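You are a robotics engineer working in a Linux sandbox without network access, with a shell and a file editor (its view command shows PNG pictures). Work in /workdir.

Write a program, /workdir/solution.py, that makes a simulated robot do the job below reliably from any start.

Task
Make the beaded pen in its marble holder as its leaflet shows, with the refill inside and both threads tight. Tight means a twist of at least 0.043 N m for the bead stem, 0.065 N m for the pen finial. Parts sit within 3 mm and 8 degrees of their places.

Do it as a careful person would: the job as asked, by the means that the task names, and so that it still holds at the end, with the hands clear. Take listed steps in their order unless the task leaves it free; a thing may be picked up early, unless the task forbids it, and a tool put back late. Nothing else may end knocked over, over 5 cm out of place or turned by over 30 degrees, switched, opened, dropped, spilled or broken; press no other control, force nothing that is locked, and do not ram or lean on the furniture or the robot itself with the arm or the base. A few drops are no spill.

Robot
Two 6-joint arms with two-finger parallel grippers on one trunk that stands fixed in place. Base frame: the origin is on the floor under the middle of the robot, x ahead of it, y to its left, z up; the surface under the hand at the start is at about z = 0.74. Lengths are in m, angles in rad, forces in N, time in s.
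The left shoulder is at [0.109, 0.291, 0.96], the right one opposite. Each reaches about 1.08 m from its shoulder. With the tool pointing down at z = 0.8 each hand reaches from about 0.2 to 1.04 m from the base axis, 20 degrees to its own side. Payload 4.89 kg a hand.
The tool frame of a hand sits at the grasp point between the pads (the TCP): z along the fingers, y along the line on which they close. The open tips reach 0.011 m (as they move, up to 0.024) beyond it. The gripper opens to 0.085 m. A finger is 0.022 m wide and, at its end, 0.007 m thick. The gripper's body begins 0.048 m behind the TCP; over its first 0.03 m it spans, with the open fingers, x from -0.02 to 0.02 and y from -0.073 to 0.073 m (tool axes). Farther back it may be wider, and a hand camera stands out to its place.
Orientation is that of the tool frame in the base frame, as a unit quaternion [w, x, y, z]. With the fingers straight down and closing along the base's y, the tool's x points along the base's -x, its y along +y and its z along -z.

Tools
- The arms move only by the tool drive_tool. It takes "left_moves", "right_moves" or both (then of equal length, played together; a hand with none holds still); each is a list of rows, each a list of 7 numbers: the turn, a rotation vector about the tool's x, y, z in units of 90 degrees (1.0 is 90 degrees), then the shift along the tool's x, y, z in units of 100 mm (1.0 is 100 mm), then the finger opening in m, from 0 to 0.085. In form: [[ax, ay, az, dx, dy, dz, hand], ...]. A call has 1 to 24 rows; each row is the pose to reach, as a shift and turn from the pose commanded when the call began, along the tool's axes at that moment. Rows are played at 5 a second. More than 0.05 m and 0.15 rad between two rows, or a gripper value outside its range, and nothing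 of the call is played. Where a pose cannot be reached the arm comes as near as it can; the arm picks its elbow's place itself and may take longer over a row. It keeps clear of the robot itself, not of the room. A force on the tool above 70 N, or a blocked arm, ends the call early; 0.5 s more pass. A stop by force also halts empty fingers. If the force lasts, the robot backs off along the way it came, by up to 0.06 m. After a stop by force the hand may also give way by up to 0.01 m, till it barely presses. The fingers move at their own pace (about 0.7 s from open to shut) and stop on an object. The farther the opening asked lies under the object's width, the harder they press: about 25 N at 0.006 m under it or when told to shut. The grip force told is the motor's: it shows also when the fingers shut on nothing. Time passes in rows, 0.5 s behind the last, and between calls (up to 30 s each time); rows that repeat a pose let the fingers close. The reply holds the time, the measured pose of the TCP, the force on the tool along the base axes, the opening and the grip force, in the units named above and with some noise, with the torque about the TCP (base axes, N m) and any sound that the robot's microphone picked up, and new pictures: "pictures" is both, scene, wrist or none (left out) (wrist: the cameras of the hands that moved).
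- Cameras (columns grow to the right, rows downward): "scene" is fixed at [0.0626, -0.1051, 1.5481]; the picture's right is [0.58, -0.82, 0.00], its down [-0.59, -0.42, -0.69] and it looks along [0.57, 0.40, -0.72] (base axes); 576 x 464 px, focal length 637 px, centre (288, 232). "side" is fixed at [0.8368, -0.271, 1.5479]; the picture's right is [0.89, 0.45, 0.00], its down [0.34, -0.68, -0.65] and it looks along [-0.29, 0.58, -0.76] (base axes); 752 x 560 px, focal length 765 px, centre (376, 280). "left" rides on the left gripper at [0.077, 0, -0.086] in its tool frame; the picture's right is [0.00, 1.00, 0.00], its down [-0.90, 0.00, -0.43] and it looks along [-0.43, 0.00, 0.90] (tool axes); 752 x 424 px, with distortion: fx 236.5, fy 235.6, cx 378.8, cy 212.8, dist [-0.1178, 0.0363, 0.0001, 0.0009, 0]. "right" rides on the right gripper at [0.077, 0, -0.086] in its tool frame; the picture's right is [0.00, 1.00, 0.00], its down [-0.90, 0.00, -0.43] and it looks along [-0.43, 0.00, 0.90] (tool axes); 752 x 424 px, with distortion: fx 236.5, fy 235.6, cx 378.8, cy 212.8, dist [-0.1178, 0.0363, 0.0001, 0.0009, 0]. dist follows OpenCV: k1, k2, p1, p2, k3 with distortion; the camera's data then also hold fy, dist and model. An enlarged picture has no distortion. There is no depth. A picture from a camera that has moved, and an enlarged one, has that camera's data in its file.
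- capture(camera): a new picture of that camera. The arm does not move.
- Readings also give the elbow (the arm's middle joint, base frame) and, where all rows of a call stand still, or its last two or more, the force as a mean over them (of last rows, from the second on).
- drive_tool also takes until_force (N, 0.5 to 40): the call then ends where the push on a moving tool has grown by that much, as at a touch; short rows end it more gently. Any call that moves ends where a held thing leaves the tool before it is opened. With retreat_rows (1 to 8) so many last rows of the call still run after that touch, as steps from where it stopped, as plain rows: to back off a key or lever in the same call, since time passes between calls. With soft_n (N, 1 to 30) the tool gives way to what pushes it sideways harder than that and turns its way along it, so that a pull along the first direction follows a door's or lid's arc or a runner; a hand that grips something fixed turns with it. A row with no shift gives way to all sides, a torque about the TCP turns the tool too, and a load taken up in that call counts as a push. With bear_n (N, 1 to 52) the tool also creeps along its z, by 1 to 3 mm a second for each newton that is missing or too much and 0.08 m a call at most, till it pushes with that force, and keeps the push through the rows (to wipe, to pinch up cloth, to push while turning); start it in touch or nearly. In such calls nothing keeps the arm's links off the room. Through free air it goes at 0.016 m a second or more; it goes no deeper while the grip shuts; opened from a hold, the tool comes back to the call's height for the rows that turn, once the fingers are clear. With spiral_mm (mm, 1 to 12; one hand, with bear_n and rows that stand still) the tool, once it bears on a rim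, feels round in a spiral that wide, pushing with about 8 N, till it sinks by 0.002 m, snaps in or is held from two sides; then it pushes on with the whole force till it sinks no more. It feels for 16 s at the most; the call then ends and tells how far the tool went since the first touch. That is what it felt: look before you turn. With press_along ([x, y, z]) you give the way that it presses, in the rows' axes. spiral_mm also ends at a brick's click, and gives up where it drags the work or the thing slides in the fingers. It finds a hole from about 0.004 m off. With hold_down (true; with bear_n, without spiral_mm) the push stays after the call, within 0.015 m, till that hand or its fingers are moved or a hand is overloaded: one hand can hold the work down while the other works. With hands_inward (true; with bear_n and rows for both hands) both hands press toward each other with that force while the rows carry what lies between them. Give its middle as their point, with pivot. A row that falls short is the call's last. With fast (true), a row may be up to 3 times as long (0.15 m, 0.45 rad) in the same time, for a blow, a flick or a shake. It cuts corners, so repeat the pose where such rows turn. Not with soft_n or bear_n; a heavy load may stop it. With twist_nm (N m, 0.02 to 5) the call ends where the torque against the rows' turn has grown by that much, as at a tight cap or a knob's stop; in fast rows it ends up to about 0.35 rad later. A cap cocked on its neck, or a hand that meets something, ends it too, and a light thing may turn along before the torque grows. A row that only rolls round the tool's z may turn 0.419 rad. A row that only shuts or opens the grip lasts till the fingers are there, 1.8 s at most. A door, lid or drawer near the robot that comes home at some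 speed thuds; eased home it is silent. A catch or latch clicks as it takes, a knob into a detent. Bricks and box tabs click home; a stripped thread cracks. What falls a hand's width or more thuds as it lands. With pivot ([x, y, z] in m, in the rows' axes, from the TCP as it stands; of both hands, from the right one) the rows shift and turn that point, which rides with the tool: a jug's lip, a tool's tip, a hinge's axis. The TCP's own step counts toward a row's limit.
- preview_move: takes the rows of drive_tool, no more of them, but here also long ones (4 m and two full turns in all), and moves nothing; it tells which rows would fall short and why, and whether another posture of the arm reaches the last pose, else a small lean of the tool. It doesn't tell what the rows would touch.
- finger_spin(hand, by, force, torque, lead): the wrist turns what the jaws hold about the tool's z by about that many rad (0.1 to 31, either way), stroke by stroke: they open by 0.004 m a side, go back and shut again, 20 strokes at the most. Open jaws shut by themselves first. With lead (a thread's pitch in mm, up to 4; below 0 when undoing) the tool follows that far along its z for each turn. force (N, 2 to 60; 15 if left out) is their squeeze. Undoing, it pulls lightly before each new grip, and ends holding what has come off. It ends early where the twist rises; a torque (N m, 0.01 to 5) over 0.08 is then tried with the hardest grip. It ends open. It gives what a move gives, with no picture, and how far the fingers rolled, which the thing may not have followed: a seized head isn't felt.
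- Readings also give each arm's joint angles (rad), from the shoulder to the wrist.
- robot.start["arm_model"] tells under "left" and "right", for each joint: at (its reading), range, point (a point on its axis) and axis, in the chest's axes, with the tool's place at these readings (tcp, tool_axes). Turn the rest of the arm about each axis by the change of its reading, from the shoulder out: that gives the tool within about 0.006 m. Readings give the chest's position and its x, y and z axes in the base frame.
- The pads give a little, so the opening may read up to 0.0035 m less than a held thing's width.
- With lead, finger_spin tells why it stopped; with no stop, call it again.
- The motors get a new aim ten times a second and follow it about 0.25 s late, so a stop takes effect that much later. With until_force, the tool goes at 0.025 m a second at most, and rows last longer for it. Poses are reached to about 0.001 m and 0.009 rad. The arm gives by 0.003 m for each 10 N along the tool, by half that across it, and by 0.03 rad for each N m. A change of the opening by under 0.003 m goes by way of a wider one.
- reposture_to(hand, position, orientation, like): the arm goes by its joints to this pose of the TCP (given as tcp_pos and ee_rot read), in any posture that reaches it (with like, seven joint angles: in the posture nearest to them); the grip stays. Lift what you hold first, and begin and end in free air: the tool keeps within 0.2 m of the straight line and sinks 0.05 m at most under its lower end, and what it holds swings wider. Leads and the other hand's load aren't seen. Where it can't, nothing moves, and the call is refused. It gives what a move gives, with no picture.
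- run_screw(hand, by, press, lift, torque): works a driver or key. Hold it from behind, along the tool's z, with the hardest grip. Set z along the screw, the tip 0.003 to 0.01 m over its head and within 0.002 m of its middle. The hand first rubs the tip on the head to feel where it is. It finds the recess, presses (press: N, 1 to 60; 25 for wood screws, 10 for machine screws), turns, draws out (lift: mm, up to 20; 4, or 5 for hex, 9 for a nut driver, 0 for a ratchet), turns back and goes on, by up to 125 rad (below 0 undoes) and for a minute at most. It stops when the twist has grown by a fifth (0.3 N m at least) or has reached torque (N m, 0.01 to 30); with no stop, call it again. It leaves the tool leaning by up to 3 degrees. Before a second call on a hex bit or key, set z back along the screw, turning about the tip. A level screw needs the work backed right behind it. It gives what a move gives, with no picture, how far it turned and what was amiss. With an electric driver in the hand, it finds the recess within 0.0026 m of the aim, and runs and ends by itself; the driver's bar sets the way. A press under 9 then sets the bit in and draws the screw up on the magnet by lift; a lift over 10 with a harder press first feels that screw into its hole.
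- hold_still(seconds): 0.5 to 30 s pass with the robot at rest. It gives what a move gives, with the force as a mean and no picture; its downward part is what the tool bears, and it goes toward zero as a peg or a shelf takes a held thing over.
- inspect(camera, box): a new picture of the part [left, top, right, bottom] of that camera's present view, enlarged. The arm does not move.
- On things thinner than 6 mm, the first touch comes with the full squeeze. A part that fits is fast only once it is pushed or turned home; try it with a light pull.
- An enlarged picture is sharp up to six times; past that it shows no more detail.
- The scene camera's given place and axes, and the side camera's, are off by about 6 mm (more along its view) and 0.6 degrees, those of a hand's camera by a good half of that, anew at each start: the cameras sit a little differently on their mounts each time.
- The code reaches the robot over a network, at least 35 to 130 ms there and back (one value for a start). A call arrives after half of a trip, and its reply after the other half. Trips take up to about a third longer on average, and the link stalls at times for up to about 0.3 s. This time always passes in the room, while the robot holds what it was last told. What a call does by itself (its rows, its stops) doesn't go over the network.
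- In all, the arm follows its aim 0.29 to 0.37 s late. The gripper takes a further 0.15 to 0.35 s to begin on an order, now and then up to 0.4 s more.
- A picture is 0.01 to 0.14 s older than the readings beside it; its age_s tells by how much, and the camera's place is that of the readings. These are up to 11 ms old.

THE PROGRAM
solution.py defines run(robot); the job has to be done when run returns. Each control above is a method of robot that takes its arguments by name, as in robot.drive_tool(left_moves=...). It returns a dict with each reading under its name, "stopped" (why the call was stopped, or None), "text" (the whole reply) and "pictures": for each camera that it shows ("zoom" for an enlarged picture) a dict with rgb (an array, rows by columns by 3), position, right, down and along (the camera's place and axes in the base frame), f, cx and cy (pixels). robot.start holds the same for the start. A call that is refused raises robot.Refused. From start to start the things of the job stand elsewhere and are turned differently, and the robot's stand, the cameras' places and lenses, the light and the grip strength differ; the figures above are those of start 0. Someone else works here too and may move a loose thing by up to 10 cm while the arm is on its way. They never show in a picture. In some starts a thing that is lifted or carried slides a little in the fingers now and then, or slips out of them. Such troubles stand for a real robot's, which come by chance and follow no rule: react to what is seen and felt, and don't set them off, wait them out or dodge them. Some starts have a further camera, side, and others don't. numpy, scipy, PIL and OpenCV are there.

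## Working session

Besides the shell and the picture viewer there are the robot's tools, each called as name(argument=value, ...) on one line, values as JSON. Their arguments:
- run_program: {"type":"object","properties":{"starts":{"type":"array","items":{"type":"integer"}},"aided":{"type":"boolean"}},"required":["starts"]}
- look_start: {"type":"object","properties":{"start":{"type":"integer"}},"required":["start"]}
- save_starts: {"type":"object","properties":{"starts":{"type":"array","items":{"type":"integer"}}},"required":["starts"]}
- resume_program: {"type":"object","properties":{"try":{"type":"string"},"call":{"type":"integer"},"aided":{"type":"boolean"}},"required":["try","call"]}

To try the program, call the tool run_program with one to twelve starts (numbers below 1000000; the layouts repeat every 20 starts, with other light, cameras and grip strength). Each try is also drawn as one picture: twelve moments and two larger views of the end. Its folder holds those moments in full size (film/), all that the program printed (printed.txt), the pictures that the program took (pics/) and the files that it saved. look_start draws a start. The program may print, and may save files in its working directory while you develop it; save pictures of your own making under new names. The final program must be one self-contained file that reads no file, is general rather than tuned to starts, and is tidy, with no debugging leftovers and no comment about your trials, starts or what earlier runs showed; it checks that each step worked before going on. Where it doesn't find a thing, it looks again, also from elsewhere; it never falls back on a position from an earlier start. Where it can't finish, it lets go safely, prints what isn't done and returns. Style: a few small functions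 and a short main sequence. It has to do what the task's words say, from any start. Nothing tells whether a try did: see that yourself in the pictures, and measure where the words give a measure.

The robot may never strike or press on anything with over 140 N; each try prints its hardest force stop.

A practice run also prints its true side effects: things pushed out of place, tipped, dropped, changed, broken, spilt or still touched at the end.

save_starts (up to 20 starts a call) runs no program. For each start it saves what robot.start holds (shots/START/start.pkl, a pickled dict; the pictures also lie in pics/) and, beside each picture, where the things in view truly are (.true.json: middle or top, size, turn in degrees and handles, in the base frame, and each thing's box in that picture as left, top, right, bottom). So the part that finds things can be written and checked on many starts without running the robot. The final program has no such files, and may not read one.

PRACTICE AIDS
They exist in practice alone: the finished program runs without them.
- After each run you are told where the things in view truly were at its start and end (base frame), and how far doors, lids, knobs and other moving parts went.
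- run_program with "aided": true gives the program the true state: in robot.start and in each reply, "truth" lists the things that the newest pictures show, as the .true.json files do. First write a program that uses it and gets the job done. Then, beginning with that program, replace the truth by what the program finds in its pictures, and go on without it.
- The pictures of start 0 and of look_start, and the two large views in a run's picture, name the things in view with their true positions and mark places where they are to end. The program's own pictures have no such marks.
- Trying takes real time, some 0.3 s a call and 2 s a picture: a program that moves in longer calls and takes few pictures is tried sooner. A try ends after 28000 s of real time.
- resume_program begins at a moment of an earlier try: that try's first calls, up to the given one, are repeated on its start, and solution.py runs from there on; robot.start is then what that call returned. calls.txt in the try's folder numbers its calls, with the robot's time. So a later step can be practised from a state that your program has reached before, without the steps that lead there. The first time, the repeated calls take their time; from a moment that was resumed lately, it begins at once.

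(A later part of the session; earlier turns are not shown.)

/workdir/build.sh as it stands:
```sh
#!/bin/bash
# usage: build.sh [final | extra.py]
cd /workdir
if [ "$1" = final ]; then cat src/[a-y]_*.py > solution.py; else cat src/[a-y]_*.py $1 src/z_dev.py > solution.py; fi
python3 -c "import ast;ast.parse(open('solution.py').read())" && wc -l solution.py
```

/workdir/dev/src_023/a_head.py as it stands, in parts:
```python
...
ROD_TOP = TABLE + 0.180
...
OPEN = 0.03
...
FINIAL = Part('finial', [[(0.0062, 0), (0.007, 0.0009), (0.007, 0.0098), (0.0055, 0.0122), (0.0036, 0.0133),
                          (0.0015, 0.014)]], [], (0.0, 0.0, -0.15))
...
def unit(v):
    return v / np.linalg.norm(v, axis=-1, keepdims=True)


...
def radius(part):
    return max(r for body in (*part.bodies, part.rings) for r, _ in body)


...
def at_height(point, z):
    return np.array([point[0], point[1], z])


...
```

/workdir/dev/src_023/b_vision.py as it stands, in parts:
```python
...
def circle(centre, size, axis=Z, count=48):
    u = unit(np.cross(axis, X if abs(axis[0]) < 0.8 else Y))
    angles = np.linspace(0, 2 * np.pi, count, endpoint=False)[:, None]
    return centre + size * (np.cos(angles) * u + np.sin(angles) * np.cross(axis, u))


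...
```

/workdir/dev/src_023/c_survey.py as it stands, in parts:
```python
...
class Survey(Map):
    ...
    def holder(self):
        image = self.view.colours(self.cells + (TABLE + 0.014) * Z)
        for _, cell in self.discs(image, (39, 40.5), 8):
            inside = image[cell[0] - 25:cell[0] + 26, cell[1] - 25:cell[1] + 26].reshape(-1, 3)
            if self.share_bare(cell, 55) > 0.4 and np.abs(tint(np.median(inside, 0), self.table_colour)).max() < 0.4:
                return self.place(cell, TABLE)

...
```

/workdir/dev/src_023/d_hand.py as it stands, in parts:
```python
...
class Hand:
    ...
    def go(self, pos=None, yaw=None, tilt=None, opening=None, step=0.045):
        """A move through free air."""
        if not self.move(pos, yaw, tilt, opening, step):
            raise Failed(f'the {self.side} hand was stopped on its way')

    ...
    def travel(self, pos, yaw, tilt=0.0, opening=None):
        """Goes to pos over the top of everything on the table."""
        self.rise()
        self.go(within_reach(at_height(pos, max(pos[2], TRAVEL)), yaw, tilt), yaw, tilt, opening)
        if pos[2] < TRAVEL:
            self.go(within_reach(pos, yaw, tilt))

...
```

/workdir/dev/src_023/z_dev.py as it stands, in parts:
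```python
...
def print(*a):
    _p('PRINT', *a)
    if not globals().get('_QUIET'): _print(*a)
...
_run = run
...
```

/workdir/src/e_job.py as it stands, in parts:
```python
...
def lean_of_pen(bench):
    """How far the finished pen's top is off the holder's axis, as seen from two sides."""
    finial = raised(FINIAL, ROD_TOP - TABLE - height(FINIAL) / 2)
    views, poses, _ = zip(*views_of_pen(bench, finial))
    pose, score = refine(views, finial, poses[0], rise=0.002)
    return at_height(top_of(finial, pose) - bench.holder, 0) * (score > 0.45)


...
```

run_program(starts=[220,222,225,227,228,233], aided=true)

```text
start 220: the program ran to its end; ended at 822 s after 504 calls; force stops 0; side effects: none; picture: runs/024_start220/film.png
truly, at the start (base frame, m): pen barrel middle [0.691, 0.394, 0.783], turned -74.0 degrees; ink refill middle [0.648, 0.382, 0.777], turned -74.0 degrees; brass spacer bead middle [0.622, 0.105, 0.744], turned 107.0 degrees; teal clay bead middle [0.721, 0.248, 0.745], turned 135.0 degrees; pink clay bead middle [0.599, 0.034, 0.746], turned 158.0 degrees; daisy clay bead middle [0.718, 0.092, 0.748], turned 82.0 degrees; purple clay bead middle [0.668, 0.126, 0.746], turned 6.0 degrees; white clay bead middle [0.479, 0.246, 0.745], turned 58.0 degrees; brass spacer bead middle [0.456, 0.16, 0.744], turned 58.0 degrees; bead stem middle [0.605, 0.369, 0.818], turned -74.0 degrees; pen finial middle [0.541, 0.265, 0.747], turned -136.0 degrees; earring box middle [0.525, -0.058, 0.749], turned -86.0 degrees; pendant box middle [0.635, -0.058, 0.749], turned -86.0 degrees; pink mailer left inner wall middle [0.543, -0.143, 0.741], turned to -0.0 degrees (shut 90.0, open 0.0); pink mailer left wall top middle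 [0.543, -0.174, 0.741], turned to -0.0 degrees (shut 90.0, open 0.0); pink mailer left outer wall middle [0.543, -0.205, 0.741], turned to -0.0 degrees (shut 90.0, open 0.0)
truly, at the end (base frame, m): pen barrel middle [0.635, 0.23, 0.785], turned -78.0 degrees; ink refill middle [0.634, 0.23, 0.786], turned -83.0 degrees; brass spacer bead middle [0.634, 0.229, 0.84], turned 8.0 degrees; teal clay bead middle [0.634, 0.23, 0.849], turned -147.0 degrees; pink clay bead middle [0.634, 0.23, 0.86], turned 78.0 degrees; daisy clay bead middle [0.634, 0.229, 0.874], turned 9.0 degrees; purple clay bead middle [0.634, 0.229, 0.888], turned -79.0 degrees; white clay bead middle [0.634, 0.229, 0.899], turned -29.0 degrees; brass spacer bead middle [0.633, 0.229, 0.908], turned -30.0 degrees; bead stem middle [0.634, 0.229, 0.869], turned 64.0 degrees; pen finial middle [0.633, 0.229, 0.92], turned 6.0 degrees; marble pen holder middle [0.635, 0.23, 0.761], turned -90.0 degrees; pen parts block middle [0.649, 0.382, 0.757], turned -74.0 degrees; pink mailer left outer wall middle [0.543, -0.205, 0.741], turned to -0.0 degrees (shut 90.0, open 0.0); pink mailer left wall top middle [0.543, -0.174, 0.741], turned to -0.0 degrees (shut 90.0, open 0.0); pink mailer left back ear middle [0.621, -0.214, 0.741], turned to 0.0 degrees (shut 90.0, open 0.0)
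truly, parts that move: pink mailer left inner wall turns from 90 (shut) to 0 (open) degrees: -0 at the start, -0 to -0 on the way, -0 at the end; pink mailer left wall top turns from 90 (shut) to 0 (open) degrees: -0 at the start, -0 to -0 on the way, -0 at the end; pink mailer left outer wall turns from 90 (shut) to 0 (open) degrees: -0 at the start, -0 to -0 on the way, -0 at the end; pink mailer left back ear turns from 90 (shut) to 0 (open) degrees: 0 at the start, 0 to 0 on the way, 0 at the end; pink mailer left front ear turns from 90 (shut) to 0 (open) degrees: -0 at the start, -0 to -0 on the way, -0 at the end
The pen is made.
job 4.3,3.3(4,3) 3.9,1.8(4,2) 3.1,0.7(3,1) 2.9,0.9(3,1) 2.9,0.9(3,1)
0 4.1,1.7(4,2) 3.5,1.6(3,2) 3.4,1.6(3,2) 3.4,1.9(3,2) -0.7,-0.9(-1,0)
1 0.7,4.9(0,5) 2.4,1.2(2,1) -1.9,-1.0(-2,-1)
2 0.4,-1.0(0,-1)
3 -1.0,4.4(-2,4) -1.1,-0.5(-2,-1)
later -1.5,-1.5(-2,-1)
sim 822 s, real 1532 s, 107 pictures

start 222: the program ran to its end; ended at 818 s after 489 calls; force stops 0; side effects: none; picture: runs/024_start222/film.png
truly, at the start (base frame, m): pen barrel middle [0.798, 0.332, 0.783], turned -93.0 degrees; ink refill middle [0.754, 0.334, 0.777], turned -93.0 degrees; brass spacer bead middle [0.764, 0.188, 0.744], turned -82.0 degrees; teal clay bead middle [0.898, 0.096, 0.745], turned -131.0 degrees; pink clay bead middle [0.728, 0.059, 0.746], turned 1.0 degrees; daisy clay bead middle [0.655, 0.188, 0.748], turned 96.0 degrees; purple clay bead middle [0.887, 0.478, 0.746], turned -36.0 degrees; white clay bead middle [0.917, 0.186, 0.745], turned -151.0 degrees; brass spacer bead middle [0.821, 0.041, 0.744], turned 47.0 degrees; bead stem middle [0.709, 0.337, 0.818], turned -93.0 degrees; pen finial middle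 [0.767, 0.253, 0.747], turned 148.0 degrees; earring box middle [0.725, -0.058, 0.749], turned -86.0 degrees; pink mailer left front ear middle [0.665, -0.215, 0.741], turned to -0.0 degrees (shut 90.0, open 0.0); pink mailer left inner wall middle [0.743, -0.143, 0.741], turned to -0.0 degrees (shut 90.0, open 0.0); pink mailer left wall top middle [0.743, -0.174, 0.741], turned to -0.0 degrees (shut 90.0, open 0.0); pink mailer left outer wall middle [0.743, -0.205, 0.741], turned to -0.0 degrees (shut 90.0, open 0.0)
truly, at the end (base frame, m): pen barrel middle [0.836, 0.229, 0.785], turned -89.0 degrees; ink refill middle [0.835, 0.23, 0.786], turned -91.0 degrees; brass spacer bead middle [0.836, 0.229, 0.908], turned -175.0 degrees; teal clay bead middle [0.836, 0.23, 0.849], turned 133.0 degrees; pink clay bead middle [0.836, 0.23, 0.86], turned -87.0 degrees; daisy clay bead middle [0.836, 0.23, 0.874], turned 3.0 degrees; purple clay bead middle [0.836, 0.229, 0.888], turned -133.0 degrees; white clay bead middle [0.836, 0.229, 0.899], turned 100.0 degrees; brass spacer bead middle [0.836, 0.23, 0.84], turned -46.0 degrees; bead stem middle [0.836, 0.23, 0.869], turned 17.0 degrees; pen finial middle [0.836, 0.23, 0.92], turned -72.0 degrees; marble pen holder middle [0.835, 0.23, 0.761], turned -90.0 degrees; pen parts block middle [0.754, 0.334, 0.757], turned -93.0 degrees; pink mailer left front ear middle [0.665, -0.215, 0.741], turned to -0.0 degrees (shut 90.0, open 0.0); pink mailer front wall middle [0.663, -0.315, 0.741], turned to 0.0 degrees (shut 90.0, open 0.0); pen leaflet middle [1.118, 0.242, 0.873], turned -89.0 degrees
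truly, parts that move: pink mailer left front ear turns from 90 (shut) to 0 (open) degrees: -0 at the start, -0 to -0 on the way, -0 at the end; pink mailer left inner wall turns from 90 (shut) to 0 (open) degrees: -0 at the start, -0 to -0 on the way, -0 at the end; pink mailer left wall top turns from 90 (shut) to 0 (open) degrees: -0 at the start, -0 to -0 on the way, -0 at the end; pink mailer left outer wall turns from 90 (shut) to 0 (open) degrees: -0 at the start, -0 to -0 on the way, -0 at the end; pink mailer front wall turns from 90 (shut) to 0 (open) degrees: 0 at the start, 0 to 0 on the way, 0 at the end
The pen is made.
job 2.7,0.3(2,0) 2.4,-0.0(2,0) 2.2,1.2(2,0) 2.5,0.2(2,0) 2.0,-0.0(2,0)
0 2.1,0.6(2,0)
1 4.0,-0.9(4,-1) 2.7,1.0(3,0) 2.2,-0.2(2,0)
2 2.7,0.1(2,0) 1.9,-0.6(2,0)
3 -2.3,2.9(-2,2) 0.9,0.1(1,0)
later 0.8,-0.3(1,0)
sim 818 s, real 1575 s, 106 pictures

start 225: the program ran to its end; ended at 904 s after 542 calls; force stops 0; side effects: none; picture: runs/024_start225/film.png
truly, at the start (base frame, m): pen barrel middle [0.774, 0.421, 0.783], turned -72.0 degrees; ink refill middle [0.732, 0.407, 0.777], turned -72.0 degrees; brass spacer bead middle [0.644, 0.191, 0.744], turned -160.0 degrees; teal clay bead middle [0.542, 0.216, 0.745], turned -164.0 degrees; pink clay bead middle [0.549, 0.051, 0.746], turned -114.0 degrees; daisy clay bead middle [0.599, 0.139, 0.748], turned 156.0 degrees; purple clay bead middle [0.56, 0.413, 0.746], turned -135.0 degrees; white clay bead middle [0.806, 0.148, 0.745], turned -177.0 degrees; brass spacer bead middle [0.53, 0.152, 0.744], turned 172.0 degrees; bead stem middle [0.689, 0.393, 0.818], turned -72.0 degrees; pen finial middle [0.812, 0.109, 0.747], turned -26.0 degrees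; earring box middle [0.625, -0.008, 0.749], turned -86.0 degrees; pink mailer left inner wall middle [0.643, -0.093, 0.741], turned to -0.0 degrees (shut 90.0, open 0.0); pink mailer left wall top middle [0.643, -0.124, 0.741], turned to -0.0 degrees (shut 90.0, open 0.0); pendant box middle [0.735, -0.008, 0.749], turned -86.0 degrees; pink mailer left front ear middle [0.565, -0.164, 0.741], turned to -0.0 degrees (shut 90.0, open 0.0)
truly, at the end (base frame, m): pen barrel middle [0.736, 0.28, 0.785], turned -78.0 degrees; ink refill middle [0.736, 0.28, 0.786], turned -76.0 degrees; brass spacer bead middle [0.737, 0.281, 0.908], turned 113.0 degrees; teal clay bead middle [0.737, 0.28, 0.849], turned 99.0 degrees; pink clay bead middle [0.737, 0.281, 0.86], turned 159.0 degrees; daisy clay bead middle [0.737, 0.28, 0.874], turned 69.0 degrees; purple clay bead middle [0.737, 0.281, 0.888], turned 137.0 degrees; white clay bead middle [0.737, 0.281, 0.899], turned -108.0 degrees; brass spacer bead middle [0.736, 0.28, 0.84], turned 93.0 degrees; bead stem middle [0.737, 0.281, 0.869], turned 61.0 degrees; pen finial middle [0.738, 0.281, 0.92], turned 112.0 degrees; marble pen holder middle [0.735, 0.279, 0.761], turned -90.0 degrees; pen parts block middle [0.732, 0.407, 0.757], turned -72.0 degrees; pink mailer front wall middle [0.563, -0.265, 0.741], turned to 0.0 degrees (shut 90.0, open 0.0); pink mailer left front ear middle [0.565, -0.164, 0.741], turned to -0.0 degrees (shut 90.0, open 0.0); pink mailer middle [0.643, -0.265, 0.741], turned -90.0 degrees
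truly, parts that move: pink mailer left inner wall turns from 90 (shut) to 0 (open) degrees: -0 at the start, -0 to -0 on the way, -0 at the end; pink mailer left wall top turns from 90 (shut) to 0 (open) degrees: -0 at the start, -0 to -0 on the way, -0 at the end; pink mailer left front ear turns from 90 (shut) to 0 (open) degrees: -0 at the start, -0 to -0 on the way, -0 at the end; pink mailer front wall turns from 90 (shut) to 0 (open) degrees: 0 at the start, 0 to 0 on the way, 0 at the end; pink mailer left outer wall turns from 90 (shut) to 0 (open) degrees: -0 at the start, -0 to -0 on the way, -0 at the end
The pen is made.
job 3.2,2.5(3,2) 3.6,1.0(3,1) -1.5,-0.0(-2,0)
0 3.9,1.0(3,1) 1.5,-0.2(1,0)
1 5.9,3.4(5,3) 4.5,1.6(4,2) 4.2,1.4(4,2) 4.1,1.3(4,2) 4.1,1.2(4,2)
2 3.8,1.2(3,2) 4.0,1.0(4,1) 3.7,0.9(3,2) -0.1,-1.6(-1,-1)
3 4.0,3.8(3,4) 4.1,1.2(3,1) 3.6,0.7(3,1) 3.0,0.8(3,1) 2.9,0.7(3,1)
later 3.0,0.8(3,1)
sim 904 s, real 1664 s, 113 pictures

start 227: the program ran to its end; ended at 822 s after 505 calls; force stops 0; side effects: none; picture: runs/024_start227/film.png
truly, at the start (base frame, m): pen barrel middle [0.609, 0.442, 0.783], turned -113.0 degrees; ink refill middle [0.567, 0.459, 0.777], turned -113.0 degrees; brass spacer bead middle [0.736, 0.157, 0.744], turned -157.0 degrees; teal clay bead middle [0.481, 0.306, 0.745], turned 154.0 degrees; pink clay bead middle [0.631, 0.129, 0.746], turned 121.0 degrees; daisy clay bead middle [0.484, 0.21, 0.748], turned 169.0 degrees; purple clay bead middle [0.489, 0.14, 0.746], turned 153.0 degrees; white clay bead middle [0.477, 0.095, 0.745], turned -151.0 degrees; brass spacer bead middle [0.587, 0.15, 0.744], turned 10.0 degrees; bead stem middle [0.526, 0.477, 0.818], turned -113.0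 degrees; pen finial middle [0.588, 0.569, 0.747], turned 1.0 degrees; earring box middle [0.525, 0.042, 0.749], turned -86.0 degrees; pendant box middle [0.635, 0.042, 0.749], turned -86.0 degrees; pink mailer left inner wall middle [0.543, -0.043, 0.741], turned to -0.0 degrees (shut 90.0, open 0.0); pink mailer left wall top middle [0.543, -0.074, 0.741], turned to -0.0 degrees (shut 90.0, open 0.0); pen parts block middle [0.567, 0.459, 0.757], turned -113.0 degrees
truly, at the end (base frame, m): pen barrel middle [0.635, 0.33, 0.785], turned -145.0 degrees; ink refill middle [0.635, 0.329, 0.786], turned -169.0 degrees; brass spacer bead middle [0.634, 0.33, 0.84], turned 118.0 degrees; teal clay bead middle [0.634, 0.33, 0.849], turned 63.0 degrees; pink clay bead middle [0.634, 0.33, 0.86], turned 36.0 degrees; daisy clay bead middle [0.634, 0.33, 0.874], turned 86.0 degrees; purple clay bead middle [0.634, 0.33, 0.888], turned -132.0 degrees; white clay bead middle [0.634, 0.33, 0.899], turned -71.0 degrees; brass spacer bead middle [0.634, 0.33, 0.908], turned -86.0 degrees; bead stem middle [0.634, 0.33, 0.869], turned 11.0 degrees; pen finial middle [0.634, 0.33, 0.92], turned 136.0 degrees; marble pen holder middle [0.635, 0.33, 0.761], turned -90.0 degrees; pen parts block middle [0.567, 0.459, 0.757], turned -113.0 degrees; pen leaflet middle [0.839, 0.417, 0.873], turned -94.0 degrees; pink mailer middle [0.543, -0.215, 0.741], turned -90.0 degrees; pink mailer back wall middle [0.623, -0.215, 0.741], turned to -0.0 degrees (shut 90.0, open 0.0)
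truly, parts that move: pink mailer left inner wall turns from 90 (shut) to 0 (open) degrees: -0 at the start, -0 to -0 on the way, -0 at the end; pink mailer left wall top turns from 90 (shut) to 0 (open) degrees: -0 at the start, -0 to -0 on the way, -0 at the end; pink mailer back wall turns from 90 (shut) to 0 (open) degrees: -0 at the start, -0 to -0 on the way, -0 at the end; pink mailer front wall turns from 90 (shut) to 0 (open) degrees: 0 at the start, 0 to 0 on the way, 0 at the end; pink mailer right outer wall turns from 90 (shut) to 0 (open) degrees: -0 at the start, -0 to -0 on the way, -0 at the end; pink mailer right back ear turns from 90 (shut) to 0 (open) degrees: 0 at the start, 0 to 0 on the way, 0 at the end; pink mailer left front ear turns from 90 (shut) to 0 (open) degrees: -0 at the start, -0 to -0 on the way, -0 at the end
The pen is made.
job 0.4,0.5(-1,0)
0 3.6,-1.3(3,-2) 3.4,-1.4(3,-2) 3.3,-1.3(3,-2) 2.9,-1.3(3,-2) 3.0,-1.2(3,-2)
1 -0.8,4.0(-1,4) 1.7,-1.3(1,-1)
2 2.6,-2.5(2,-2) 3.1,-1.6(2,-2) 2.5,-1.4(2,-2) 2.4,-1.2(2,-2) 2.1,-1.2(2,-2)
3 5.5,2.7(5,2) 2.0,-1.6(2,-1) -0.8,0.1(-1,0)
later -0.5,-0.3(-1,0)
sim 822 s, real 1526 s, 107 pictures

start 228: the program ran to its end; ended at 888 s after 527 calls; force stops 0; side effects: none; picture: runs/024_start228/film.png
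truly, at the start (base frame, m): pen barrel middle [0.545, 0.374, 0.783], turned -82.0 degrees; ink refill middle [0.501, 0.368, 0.777], turned -82.0 degrees; brass spacer bead middle [0.439, 0.102, 0.744], turned -54.0 degrees; teal clay bead middle [0.655, 0.027, 0.745], turned -51.0 degrees; pink clay bead middle [0.713, -0.035, 0.746], turned -110.0 degrees; daisy clay bead middle [0.595, 0.16, 0.748], turned 93.0 degrees; purple clay bead middle [0.528, 0.113, 0.746], turned 74.0 degrees; white clay bead middle [0.489, 0.038, 0.745], turned 157.0 degrees; brass spacer bead middle [0.424, 0.16, 0.744], turned 41.0 degrees; bead stem middle [0.456, 0.362, 0.818], turned -82.0 degrees; pen finial middle [0.45, 0.028, 0.747], turned 78.0 degrees; pendant box middle [0.585, -0.058, 0.749], turned -86.0 degrees; pen parts block middle [0.501, 0.368, 0.757], turned -82.0 degrees; earring box middle [0.475, -0.058, 0.749], turned -86.0 degrees; pink mailer left inner wall middle [0.493, -0.143, 0.741], turned to -0.0 degrees (shut 90.0, open 0.0); pink mailer left back ear middle [0.571, -0.214, 0.741], turned to 0.0 degrees (shut 90.0, open 0.0)
truly, at the end (base frame, m): pen barrel middle [0.586, 0.23, 0.785], turned -74.0 degrees; ink refill middle [0.586, 0.229, 0.786], turned -63.0 degrees; brass spacer bead middle [0.587, 0.229, 0.908], turned -134.0 degrees; teal clay bead middle [0.587, 0.229, 0.849], turned -125.0 degrees; pink clay bead middle [0.586, 0.229, 0.86], turned 165.0 degrees; daisy clay bead middle [0.587, 0.229, 0.874], turned 2.0 degrees; purple clay bead middle [0.587, 0.229, 0.888], turned 4.0 degrees; white clay bead middle [0.587, 0.229, 0.899], turned 72.0 degrees; brass spacer bead middle [0.586, 0.229, 0.84], turned 113.0 degrees; bead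 stem middle [0.586, 0.229, 0.869], turned 69.0 degrees; pen finial middle [0.587, 0.229, 0.92], turned -142.0 degrees; marble pen holder middle [0.585, 0.23, 0.761], turned -90.0 degrees; pink mailer left back ear middle [0.571, -0.214, 0.741], turned to 0.0 degrees (shut 90.0, open 0.0); pen parts block middle [0.501, 0.368, 0.757], turned -82.0 degrees; pink mailer left outer wall middle [0.493, -0.205, 0.741], turned to -0.0 degrees (shut 90.0, open 0.0); pink mailer left wall top middle [0.493, -0.174, 0.741], turned to -0.0 degrees (shut 90.0, open 0.0)
truly, parts that move: pink mailer left inner wall turns from 90 (shut) to 0 (open) degrees: -0 at the start, -0 to -0 on the way, -0 at the end; pink mailer left back ear turns from 90 (shut) to 0 (open) degrees: 0 at the start, 0 to 0 on the way, 0 at the end; pink mailer left outer wall turns from 90 (shut) to 0 (open) degrees: -0 at the start, -0 to -0 on the way, -0 at the end; pink mailer left wall top turns from 90 (shut) to 0 (open) degrees: -0 at the start, -0 to -0 on the way, -0 at the end; pink mailer left lid wing turns from 90 (shut) to 0 (open) degrees: 0 at the start, 0 to 0 on the way, 0 at the end; pink mailer back wall turns from 90 (shut) to 0 (open) degrees: -0 at the start, -0 to -0 on the way, -0 at the end
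The pen is made.
job 3.1,1.0(3,1) 3.3,1.2(3,2) 3.3,0.9(3,2) 3.2,0.9(3,2) 3.1,1.0(3,2)
0 4.1,1.6(4,2) 4.7,0.6(4,1) 3.9,1.4(4,2) 4.1,0.7(4,1) 3.7,0.7(4,1)
1 4.7,3.3(4,3) 4.0,1.0(3,1) -1.6,0.2(-2,1)
2 1.2,-0.9(1,-1)
3 3.0,4.2(2,4) 3.4,0.9(3,1) 3.3,0.4(3,1) 1.6,-1.6(2,-1)
later 1.8,-0.7(2,-1)
sim 888 s, real 1642 s, 114 pictures

start 233: the program ran to its end; ended at 788 s after 457 calls; force stops 0; side effects: none; picture: runs/024_start233/film.png
truly, at the start (base frame, m): pen barrel middle [0.784, 0.431, 0.783], turned -60.0 degrees; ink refill middle [0.745, 0.408, 0.777], turned -60.0 degrees; brass spacer bead middle [0.621, 0.303, 0.744], turned 156.0 degrees; teal clay bead middle [0.619, 0.241, 0.745], turned -60.0 degrees; pink clay bead middle [0.726, 0.124, 0.746], turned 34.0 degrees; daisy clay bead middle [0.586, 0.079, 0.748], turned -122.0 degrees; purple clay bead middle [0.703, 0.042, 0.746], turned -70.0 degrees; white clay bead middle [0.534, 0.02, 0.745], turned 57.0 degrees; brass spacer bead middle [0.803, 0.229, 0.744], turned 34.0 degrees; bead stem middle [0.706, 0.386, 0.818], turned -60.0 degrees; pen finial middle [0.66, 0.204, 0.747], turned 21.0 degrees; earring box middle [0.625, -0.058, 0.749], turned -86.0 degrees; pink mailer left inner wall middle [0.643, -0.143, 0.741], turned to -0.0 degrees (shut 90.0, open 0.0); pink mailer left wall top middle [0.643, -0.174, 0.741], turned to -0.0 degrees (shut 90.0, open 0.0); pendant box middle [0.735, -0.058, 0.749], turned -86.0 degrees; pink mailer left front ear middle [0.565, -0.214, 0.741], turned to -0.0 degrees (shut 90.0, open 0.0)
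truly, at the end (base frame, m): pen barrel middle [0.736, 0.23, 0.785], turned -46.0 degrees; ink refill middle [0.735, 0.231, 0.786], turned -52.0 degrees; brass spacer bead middle [0.735, 0.23, 0.84], turned 69.0 degrees; teal clay bead middle [0.735, 0.23, 0.849], turned -136.0 degrees; pink clay bead middle [0.736, 0.23, 0.86], turned -46.0 degrees; daisy clay bead middle [0.736, 0.231, 0.874], turned 152.0 degrees; purple clay bead middle [0.735, 0.231, 0.888], turned -153.0 degrees; white clay bead middle [0.735, 0.231, 0.899], turned -27.0 degrees; brass spacer bead middle [0.735, 0.231, 0.908], turned -40.0 degrees; bead stem middle [0.736, 0.23, 0.869], turned 75.0 degrees; pen finial middle [0.735, 0.23, 0.92], turned 165.0 degrees; marble pen holder middle [0.735, 0.23, 0.761], turned -90.0 degrees; pink mailer left front ear middle [0.565, -0.214, 0.741], turned to -0.0 degrees (shut 90.0, open 0.0); pink mailer left outer wall middle [0.643, -0.205, 0.741], turned to -0.0 degrees (shut 90.0, open 0.0); pen parts block middle [0.745, 0.409, 0.757], turned -60.0 degrees; pink mailer left wall top middle [0.643, -0.174, 0.741], turned to -0.0 degrees (shut 90.0, open 0.0)
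truly, parts that move: pink mailer left inner wall turns from 90 (shut) to 0 (open) degrees: -0 at the start, -0 to -0 on the way, -0 at the end; pink mailer left wall top turns from 90 (shut) to 0 (open) degrees: -0 at the start, -0 to -0 on the way, -0 at the end; pink mailer left front ear turns from 90 (shut) to 0 (open) degrees: -0 at the start, -0 to -0 on the way, -0 at the end; pink mailer left outer wall turns from 90 (shut) to 0 (open) degrees: -0 at the start, -0 to -0 on the way, -0 at the end; pink mailer front wall turns from 90 (shut) to 0 (open) degrees: 0 at the start, 0 to 0 on the way, 0 at the end
The pen is made.
job 1.2,0.6(1,1)
0 0.8,2.5(1,2) 0.8,1.7(1,2)
1 -2.3,-2.6(-2,-2) 1.0,1.6(1,2)
2 1.7,3.1(1,2) 1.7,2.3(1,2) -1.0,-2.0(-1,-2)
3 -3.9,-5.0(-4,-5) 0.7,-0.1(0,0)
later 1.0,0.5(0,0)
sim 787 s, real 1460 s, 100 pictures
```

```bash
cd /workdir && cat > dev/x7.py <<'E'


def leave_upright(bench):
    pass
def _push(bench, lean, way, p, slow=0.002):
    hand, middle = bench.left, at_height(bench.holder, ROD_TOP + 0.02)
    hand.travel(middle + lean, (np.arctan2(way[1], way[0]) % np.pi) - np.pi / 2, opening=OPEN)
    hand.go(middle + (OPEN / 2 - radius(FINIAL) + p) * way, step=slow)
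    actual = (hand.pos - middle) @ way - hand.width / 2 + radius(FINIAL)
    hand.go(middle, step=0.004)
    return actual
def _main(robot):
    _run(robot)
    bench = _B; hand = bench.left; rng = np.random.default_rng(int(bench.holder[0] * 1e6))
    lean = lean_of_pen(bench); rows = []
    for k in range(60):
        if np.linalg.norm(lean) < 0.0026:
            a = rng.uniform(0, 6.28); way = np.array([np.cos(a), np.sin(a), 0]); p = rng.uniform(0.003, 0.005)
        else:
            way = -unit(lean); p = rng.uniform(0.001, 0.003)
        actual = _push(bench, lean, way, p)
        new = lean_of_pen(bench)
        rows.append([*lean[:2] * 1e3, *way[:2], p * 1e3, actual * 1e3, *new[:2] * 1e3]); lean = new
    np.save('nudges.npy', np.array(rows))
E
./build.sh dev/x7.py
```

```text
1168 solution.py
```

run_program(starts=[240,245,248,253])

```text
start 240: the program ran to its end; ended at 1311 s after 878 calls; force stops 0; side effects: none; picture: runs/025_start240/film.png
truly, at the start (base frame, m): pen barrel middle [0.691, 0.394, 0.783], turned -74.0 degrees; ink refill middle [0.648, 0.382, 0.777], turned -74.0 degrees; brass spacer bead middle [0.622, 0.105, 0.744], turned 107.0 degrees; teal clay bead middle [0.721, 0.248, 0.745], turned 135.0 degrees; pink clay bead middle [0.599, 0.034, 0.746], turned 158.0 degrees; daisy clay bead middle [0.718, 0.092, 0.748], turned 82.0 degrees; purple clay bead middle [0.668, 0.126, 0.746], turned 6.0 degrees; white clay bead middle [0.479, 0.246, 0.745], turned 58.0 degrees; brass spacer bead middle [0.456, 0.16, 0.744], turned 58.0 degrees; bead stem middle [0.605, 0.369, 0.818], turned -74.0 degrees; pen finial middle [0.541, 0.265, 0.747], turned -136.0 degrees; earring box middle [0.525, -0.058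, 0.749], turned -86.0 degrees; pendant box middle [0.635, -0.058, 0.749], turned -86.0 degrees; pink mailer left inner wall middle [0.543, -0.143, 0.741], turned to -0.0 degrees (shut 90.0, open 0.0); pink mailer left wall top middle [0.543, -0.174, 0.741], turned to -0.0 degrees (shut 90.0, open 0.0); pink mailer left outer wall middle [0.543, -0.205, 0.741], turned to -0.0 degrees (shut 90.0, open 0.0)
truly, at the end (base frame, m): pen barrel middle [0.635, 0.23, 0.785], turned -63.0 degrees; ink refill middle [0.635, 0.231, 0.786], turned -84.0 degrees; brass spacer bead middle [0.635, 0.231, 0.84], turned 0.0 degrees; teal clay bead middle [0.635, 0.231, 0.849], turned -142.0 degrees; pink clay bead middle [0.635, 0.231, 0.86], turned 66.0 degrees; daisy clay bead middle [0.635, 0.231, 0.874], turned -8.0 degrees; purple clay bead middle [0.635, 0.231, 0.888], turned -92.0 degrees; white clay bead middle [0.635, 0.231, 0.899], turned -35.0 degrees; brass spacer bead middle [0.636, 0.231, 0.908], turned -42.0 degrees; bead stem middle [0.635, 0.231, 0.869], turned 63.0 degrees; pen finial middle [0.636, 0.231, 0.92], turned -11.0 degrees; marble pen holder middle [0.635, 0.23, 0.761], turned -90.0 degrees; pen parts block middle [0.648, 0.382, 0.757], turned -74.0 degrees; pink mailer left outer wall middle [0.543, -0.205, 0.741], turned to -0.0 degrees (shut 90.0, open 0.0); pink mailer left wall top middle [0.543, -0.174, 0.741], turned to -0.0 degrees (shut 90.0, open 0.0); pink mailer left back ear middle [0.621, -0.214, 0.741], turned to 0.0 degrees (shut 90.0, open 0.0)
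truly, parts that move: pink mailer left inner wall turns from 90 (shut) to 0 (open) degrees: -0 at the start, -0 to -0 on the way, -0 at the end; pink mailer left wall top turns from 90 (shut) to 0 (open) degrees: -0 at the start, -0 to -0 on the way, -0 at the end; pink mailer left outer wall turns from 90 (shut) to 0 (open) degrees: -0 at the start, -0 to -0 on the way, -0 at the end; pink mailer left back ear turns from 90 (shut) to 0 (open) degrees: 0 at the start, 0 to 0 on the way, 0 at the end; pink mailer left front ear turns from 90 (shut) to 0 (open) degrees: -0 at the start, -0 to -0 on the way, -0 at the end
The pen is made.
sim 1311 s, real 2047 s, 195 pictures

start 245: the program ran to its end; ended at 1375 s after 883 calls; force stops 0; side effects: none; picture: runs/025_start245/film.png
truly, at the start (base frame, m): pen barrel middle [0.775, 0.421, 0.783], turned -72.0 degrees; ink refill middle [0.732, 0.407, 0.777], turned -72.0 degrees; brass spacer bead middle [0.644, 0.19, 0.744], turned -160.0 degrees; teal clay bead middle [0.542, 0.215, 0.745], turned -164.0 degrees; pink clay bead middle [0.549, 0.051, 0.746], turned -114.0 degrees; daisy clay bead middle [0.599, 0.139, 0.748], turned 156.0 degrees; purple clay bead middle [0.56, 0.413, 0.746], turned -135.0 degrees; white clay bead middle [0.806, 0.147, 0.745], turned -177.0 degrees; brass spacer bead middle [0.53, 0.152, 0.744], turned 172.0 degrees; bead stem middle [0.689, 0.393, 0.818], turned -72.0 degrees; pen finial middle [0.812, 0.109, 0.747], turned -26.0 degrees; earring box middle [0.625, -0.008, 0.749], turned -86.0 degrees; pink mailer left inner wall middle [0.643, -0.093, 0.741], turned to -0.0 degrees (shut 90.0, open 0.0); pink mailer left front ear middle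 [0.565, -0.164, 0.741], turned to -0.0 degrees (shut 90.0, open 0.0); pink mailer left wall top middle [0.643, -0.124, 0.741], turned to -0.0 degrees (shut 90.0, open 0.0); pink mailer left outer wall middle [0.643, -0.155, 0.741], turned to -0.0 degrees (shut 90.0, open 0.0)
truly, at the end (base frame, m): pen barrel middle [0.736, 0.28, 0.785], turned -75.0 degrees; ink refill middle [0.736, 0.28, 0.786], turned -75.0 degrees; brass spacer bead middle [0.738, 0.28, 0.908], turned 111.0 degrees; teal clay bead middle [0.736, 0.28, 0.849], turned 101.0 degrees; pink clay bead middle [0.737, 0.28, 0.86], turned 158.0 degrees; daisy clay bead middle [0.737, 0.281, 0.874], turned 68.0 degrees; purple clay bead middle [0.738, 0.28, 0.888], turned 137.0 degrees; white clay bead middle [0.737, 0.281, 0.899], turned -108.0 degrees; brass spacer bead middle [0.737, 0.28, 0.84], turned 105.0 degrees; bead stem middle [0.737, 0.28, 0.869], turned 62.0 degrees; pen finial middle [0.738, 0.281, 0.92], turned 111.0 degrees; marble pen holder middle [0.735, 0.28, 0.761], turned -90.0 degrees; pen parts block middle [0.732, 0.407, 0.757], turned -72.0 degrees; pink mailer front wall middle [0.563, -0.265, 0.741], turned to 0.0 degrees (shut 90.0, open 0.0); pink mailer left front ear middle [0.565, -0.164, 0.741], turned to -0.0 degrees (shut 90.0, open 0.0); pink mailer middle [0.643, -0.265, 0.741], turned -90.0 degrees
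truly, parts that move: pink mailer left inner wall turns from 90 (shut) to 0 (open) degrees: -0 at the start, -0 to -0 on the way, -0 at the end; pink mailer left front ear turns from 90 (shut) to 0 (open) degrees: -0 at the start, -0 to -0 on the way, -0 at the end; pink mailer left wall top turns from 90 (shut) to 0 (open) degrees: -0 at the start, -0 to -0 on the way, -0 at the end; pink mailer left outer wall turns from 90 (shut) to 0 (open) degrees: -0 at the start, -0 to -0 on the way, -0 at the end; pink mailer front wall turns from 90 (shut) to 0 (open) degrees: 0 at the start, 0 to 0 on the way, 0 at the end
The pen is made.
sim 1375 s, real 2126 s, 195 pictures

start 248: the program ran to its end; ended at 1360 s after 890 calls; force stops 0; side effects: none; picture: runs/025_start248/film.png
truly, at the start (base frame, m): pen barrel middle [0.545, 0.374, 0.783], turned -82.0 degrees; ink refill middle [0.501, 0.368, 0.777], turned -82.0 degrees; brass spacer bead middle [0.439, 0.102, 0.744], turned -54.0 degrees; teal clay bead middle [0.655, 0.027, 0.745], turned -51.0 degrees; pink clay bead middle [0.713, -0.035, 0.746], turned -110.0 degrees; daisy clay bead middle [0.595, 0.16, 0.748], turned 93.0 degrees; purple clay bead middle [0.528, 0.113, 0.746], turned 74.0 degrees; white clay bead middle [0.489, 0.038, 0.745], turned 157.0 degrees; brass spacer bead middle [0.424, 0.16, 0.744], turned 41.0 degrees; bead stem middle [0.456, 0.362, 0.818], turned -82.0 degrees; pen finial middle [0.45, 0.028, 0.747], turned 78.0 degrees; pendant box middle [0.585, -0.058, 0.749], turned -86.0 degrees; earring box middle [0.475, -0.058, 0.749], turned -86.0 degrees; pen parts block middle [0.501, 0.368, 0.757], turned -82.0 degrees; pink mailer left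 inner wall middle [0.493, -0.143, 0.741], turned to -0.0 degrees (shut 90.0, open 0.0); pink mailer left wall top middle [0.493, -0.174, 0.741], turned to -0.0 degrees (shut 90.0, open 0.0)
truly, at the end (base frame, m): pen barrel middle [0.585, 0.23, 0.785], turned -73.0 degrees; ink refill middle [0.585, 0.231, 0.786], turned -66.0 degrees; brass spacer bead middle [0.587, 0.232, 0.908], turned -130.0 degrees; teal clay bead middle [0.586, 0.231, 0.849], turned -129.0 degrees; pink clay bead middle [0.586, 0.231, 0.86], turned 170.0 degrees; daisy clay bead middle [0.587, 0.232, 0.874], turned 10.0 degrees; purple clay bead middle [0.587, 0.232, 0.888], turned -4.0 degrees; white clay bead middle [0.587, 0.232, 0.899], turned 76.0 degrees; brass spacer bead middle [0.586, 0.231, 0.84], turned -28.0 degrees; bead stem middle [0.587, 0.231, 0.869], turned 77.0 degrees; pen finial middle [0.587, 0.232, 0.92], turned -148.0 degrees; marble pen holder middle [0.585, 0.23, 0.761], turned -90.0 degrees; pink mailer left back ear middle [0.571, -0.214, 0.741], turned to 0.0 degrees (shut 90.0, open 0.0); pen parts block middle [0.501, 0.368, 0.757], turned -82.0 degrees; pink mailer left outer wall middle [0.493, -0.205, 0.741], turned to -0.0 degrees (shut 90.0, open 0.0); pink mailer left wall top middle [0.493, -0.174, 0.741], turned to -0.0 degrees (shut 90.0, open 0.0)
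truly, parts that move: pink mailer left inner wall turns from 90 (shut) to 0 (open) degrees: -0 at the start, -0 to -0 on the way, -0 at the end; pink mailer left wall top turns from 90 (shut) to 0 (open) degrees: -0 at the start, -0 to -0 on the way, -0 at the end; pink mailer left back ear turns from 90 (shut) to 0 (open) degrees: 0 at the start, 0 to 0 on the way, 0 at the end; pink mailer left outer wall turns from 90 (shut) to 0 (open) degrees: -0 at the start, -0 to -0 on the way, -0 at the end; pink mailer left lid wing turns from 90 (shut) to 0 (open) degrees: 0 at the start, 0 to 0 on the way, 0 at the end; pink mailer back wall turns from 90 (shut) to 0 (open) degrees: -0 at the start, -0 to -0 on the way, -0 at the end
The pen is made.
sim 1359 s, real 2142 s, 195 pictures

start 253: the program ran to its end; ended at 1303 s after 902 calls; force stops 0; side effects: none; picture: runs/025_start253/film.png
truly, at the start (base frame, m): pen barrel middle [0.784, 0.431, 0.783], turned -60.0 degrees; ink refill middle [0.745, 0.408, 0.777], turned -60.0 degrees; brass spacer bead middle [0.621, 0.303, 0.744], turned 156.0 degrees; teal clay bead middle [0.619, 0.241, 0.745], turned -60.0 degrees; pink clay bead middle [0.726, 0.124, 0.746], turned 34.0 degrees; daisy clay bead middle [0.586, 0.079, 0.748], turned -122.0 degrees; purple clay bead middle [0.703, 0.042, 0.746], turned -70.0 degrees; white clay bead middle [0.534, 0.02, 0.745], turned 57.0 degrees; brass spacer bead middle [0.803, 0.229, 0.744], turned 34.0 degrees; bead stem middle [0.706, 0.386, 0.818], turned -60.0 degrees; pen finial middle [0.66, 0.204, 0.747], turned 21.0 degrees; earring box middle [0.625, -0.058, 0.749], turned -86.0 degrees; pink mailer left inner wall middle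 [0.643, -0.143, 0.741], turned to -0.0 degrees (shut 90.0, open 0.0); pendant box middle [0.735, -0.058, 0.749], turned -86.0 degrees; pink mailer left wall top middle [0.643, -0.174, 0.741], turned to -0.0 degrees (shut 90.0, open 0.0); pink mailer left front ear middle [0.565, -0.214, 0.741], turned to -0.0 degrees (shut 90.0, open 0.0)
truly, at the end (base frame, m): pen barrel middle [0.735, 0.23, 0.785], turned -57.0 degrees; ink refill middle [0.736, 0.23, 0.786], turned -56.0 degrees; brass spacer bead middle [0.737, 0.23, 0.84], turned 72.0 degrees; teal clay bead middle [0.737, 0.229, 0.849], turned -130.0 degrees; pink clay bead middle [0.737, 0.229, 0.86], turned -22.0 degrees; daisy clay bead middle [0.738, 0.23, 0.874], turned 158.0 degrees; purple clay bead middle [0.739, 0.23, 0.888], turned 176.0 degrees; white clay bead middle [0.739, 0.23, 0.899], turned -47.0 degrees; brass spacer bead middle [0.739, 0.23, 0.908], turned -36.0 degrees; bead stem middle [0.738, 0.23, 0.869], turned 75.0 degrees; pen finial middle [0.739, 0.229, 0.92], turned 165.0 degrees; marble pen holder middle [0.735, 0.23, 0.761], turned -90.0 degrees; pink mailer left front ear middle [0.565, -0.214, 0.741], turned to -0.0 degrees (shut 90.0, open 0.0); pink mailer left outer wall middle [0.643, -0.205, 0.741], turned to -0.0 degrees (shut 90.0, open 0.0); pen parts block middle [0.744, 0.408, 0.757], turned -60.0 degrees; pink mailer left wall top middle [0.643, -0.174, 0.741], turned to -0.0 degrees (shut 90.0, open 0.0)
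truly, parts that move: pink mailer left inner wall turns from 90 (shut) to 0 (open) degrees: -0 at the start, -0 to -0 on the way, -0 at the end; pink mailer left wall top turns from 90 (shut) to 0 (open) degrees: -0 at the start, -0 to -0 on the way, -0 at the end; pink mailer left front ear turns from 90 (shut) to 0 (open) degrees: -0 at the start, -0 to -0 on the way, -0 at the end; pink mailer left outer wall turns from 90 (shut) to 0 (open) degrees: -0 at the start, -0 to -0 on the way, -0 at the end; pink mailer front wall turns from 90 (shut) to 0 (open) degrees: 0 at the start, 0 to 0 on the way, 0 at the end
The pen is made.
sim 1303 s, real 2058 s, 195 pictures
```

```bash
cd /workdir && cat > dev/nud.py <<'E'
import numpy as np,glob,sys,cv2
np.set_printoptions(precision=1,suppress=True,linewidth=160)
R=[np.load(f) for f in sorted(glob.glob('runs/%s*/nudges.npy'%sys.argv[1]))]
A=np.concatenate(R)
b=np.linalg.norm(A[:,:2],axis=1); a=np.linalg.norm(A[:,6:],axis=1); along=(A[:,6:]*A[:,2:4]).sum(1)
n=b>=2.6
print('nudges',n.sum(),'actual-p',(A[:,5]-A[:,4]).mean(),(A[:,5]-A[:,4]).std())
for lo,hi in((0,1),(1,1.5),(1.5,2),(2,2.5),(2.5,3),(3,4)):
    m=n&(A[:,5]>=lo)&(A[:,5]<hi)
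    if m.sum(): print(lo,hi,'n',m.sum(),'ok<2.6 %.2f'%(a[m]<2.6).mean(),'mean %.1f'%a[m].mean(),'along',np.sort(along[m]))
img=np.full((520,1040,3),255,np.uint8)
for o in (260,780):
    cv2.circle(img,(o,260),120,(0,0,0),1); cv2.line(img,(o-250,260),(o+250,260),(200,200,200)); cv2.line(img,(o,10),(o,510),(200,200,200))
cols=[(255,0,0),(0,160,0),(0,0,255),(200,0,200)]
for r,c in zip(R,cols):
    for x in r:
        o=260 if np.linalg.norm(x[:2])>=2.6 else 780
        cv2.circle(img,(int(o+40*x[6]),int(260-40*x[7])),3,c,-1)
cv2.imwrite('pics/nud.png',img)
E
python3 dev/nud.py 025
```

```text
nudges 159 actual-p -0.19117615583720443 0.4379711246910917
0 1 n 25 ok<2.6 0.48 mean 2.4 along [-3.4 -3.3 -3.3 -3.2 -2.8 -2.8 -2.6 -2.6 -2.5 -1.9 -1.8 -1.6 -1.4 -0.9 -0.4 -0.4 -0.1 -0.   0.1  0.8  1.1  2.2  2.3  2.5  2.7]
1 1.5 n 24 ok<2.6 0.38 mean 2.7 along [-3.8 -3.7 -3.7 -3.6 -3.6 -3.3 -2.8 -2.7 -2.7 -2.6 -2.6 -2.2 -2.1 -2.  -1.9 -1.8 -1.6 -1.3 -0.2  0.   0.1  0.3  1.6  2.7]
1.5 2 n 41 ok<2.6 0.56 mean 2.3 along [-3.6 -3.3 -3.3 -3.3 -3.2 -3.1 -3.1 -3.  -2.9 -2.9 -2.9 -2.8 -2.8 -2.7 -2.7 -2.6 -2.6 -2.3 -1.6 -1.4 -1.4 -1.4 -1.3 -1.3 -1.3 -1.2 -0.6  0.2  0.4  0.5  0.9
  1.   1.1  1.1  1.3  1.4  1.6  1.6  1.7  1.8  2. ]
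2 2.5 n 36 ok<2.6 0.56 mean 2.2 along [-3.2 -3.  -3.  -2.9 -2.9 -2.8 -2.7 -2.6 -2.6 -2.1 -2.1 -1.7 -1.6 -1.3 -1.3 -1.2 -1.1 -1.  -0.8 -0.5  0.   0.   1.   1.1  1.3  1.5  1.7  1.9  2.1  2.2  2.4
  2.6  2.7  2.7  2.8  2.8]
2.5 3 n 21 ok<2.6 0.52 mean 2.3 along [-2.6 -2.5 -1.5 -1.4 -1.4 -1.3 -0.5  0.   1.1  1.6  1.9  2.1  2.3  2.3  2.5  2.5  2.6  2.6  2.7  2.8  3. ]
3 4 n 11 ok<2.6 0.09 mean 3.2 along [2.1 2.5 2.7 3.  3.1 3.1 3.1 3.2 3.5 3.7 3.8]
```

View /workdir/pics/nud.png

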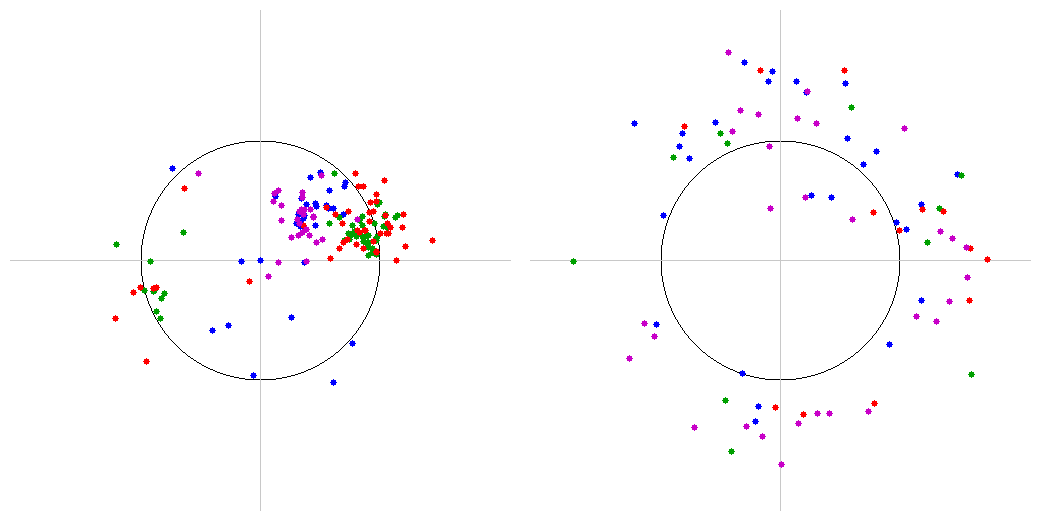

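```bash
cd /workdir && python3 - <<'E'
import numpy as np,glob
np.set_printoptions(precision=1,suppress=True,linewidth=170)
for f in sorted(glob.glob('runs/025*/nudges.npy')):
    A=np.load(f); b=np.linalg.norm(A[:,:2],axis=1); a=np.linalg.norm(A[:,6:],axis=1)
    n=(b>=2.6)
    print(f[5:17])
    for lo,hi in((1,1.7),(1.7,2.3),(2.3,3)):
        m=n&(A[:,4]>=lo)&(A[:,4]<hi)
        print('  ',lo,hi,np.sort(a[m]))
E
```

```text
025_start240
   1 1.7 [0.  0.5 1.4 1.6 1.6 1.8 1.9 2.1 2.5 2.8 2.9]
   1.7 2.3 [0.  1.3 1.5 1.5 1.6 2.  2.  2.4 2.7]
   2.3 3 [0.  1.1 1.3 1.6 1.8 2.1 2.1 2.3 2.4 2.9 3.1 3.2 3.6]
025_start245
   1 1.7 [2.3 2.3 2.3 2.5 2.6 2.7 2.7 2.8 2.8 2.8 2.8 2.9 3.3 3.3 3.3 3.6]
   1.7 2.3 [2.  2.5 2.7 2.7 2.7 2.7 2.9 2.9 2.9 2.9 3.  3.6]
   2.3 3 [2.  2.2 2.4 2.5 2.5 2.6 2.6 2.7 2.7 2.7 2.7 2.8 2.9 2.9 3.  3.  3.  3.2 3.3 3.3 3.6]
025_start248
   1 1.7 [0.6 2.3 2.5 2.6 2.7 2.7 2.9 2.9 3.2 3.2 3.2 3.3 3.4 3.4 3.8]
   1.7 2.3 [1.4 1.8 2.  2.1 2.1 2.3 2.6 2.6 2.7 2.8 2.9 3.1 3.1 3.1 3.1 3.3 3.3 3.6 3.7 4.3]
   2.3 3 [2.2 2.5 2.6 2.9 3.  3.1 3.3 3.3 3.3 3.7 3.8 3.9]
025_start253
   1 1.7 [0.5 0.5 1.  1.1 1.2 1.3 1.4 1.6 2.6]
   1.7 2.3 [1.3 1.4 1.5 1.5 1.6 1.7 1.8 2. ]
   2.3 3 [1.2 1.4 1.5 1.6 1.6 1.6 1.7 1.7 1.7 1.8 1.9 2.6 2.6]
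```

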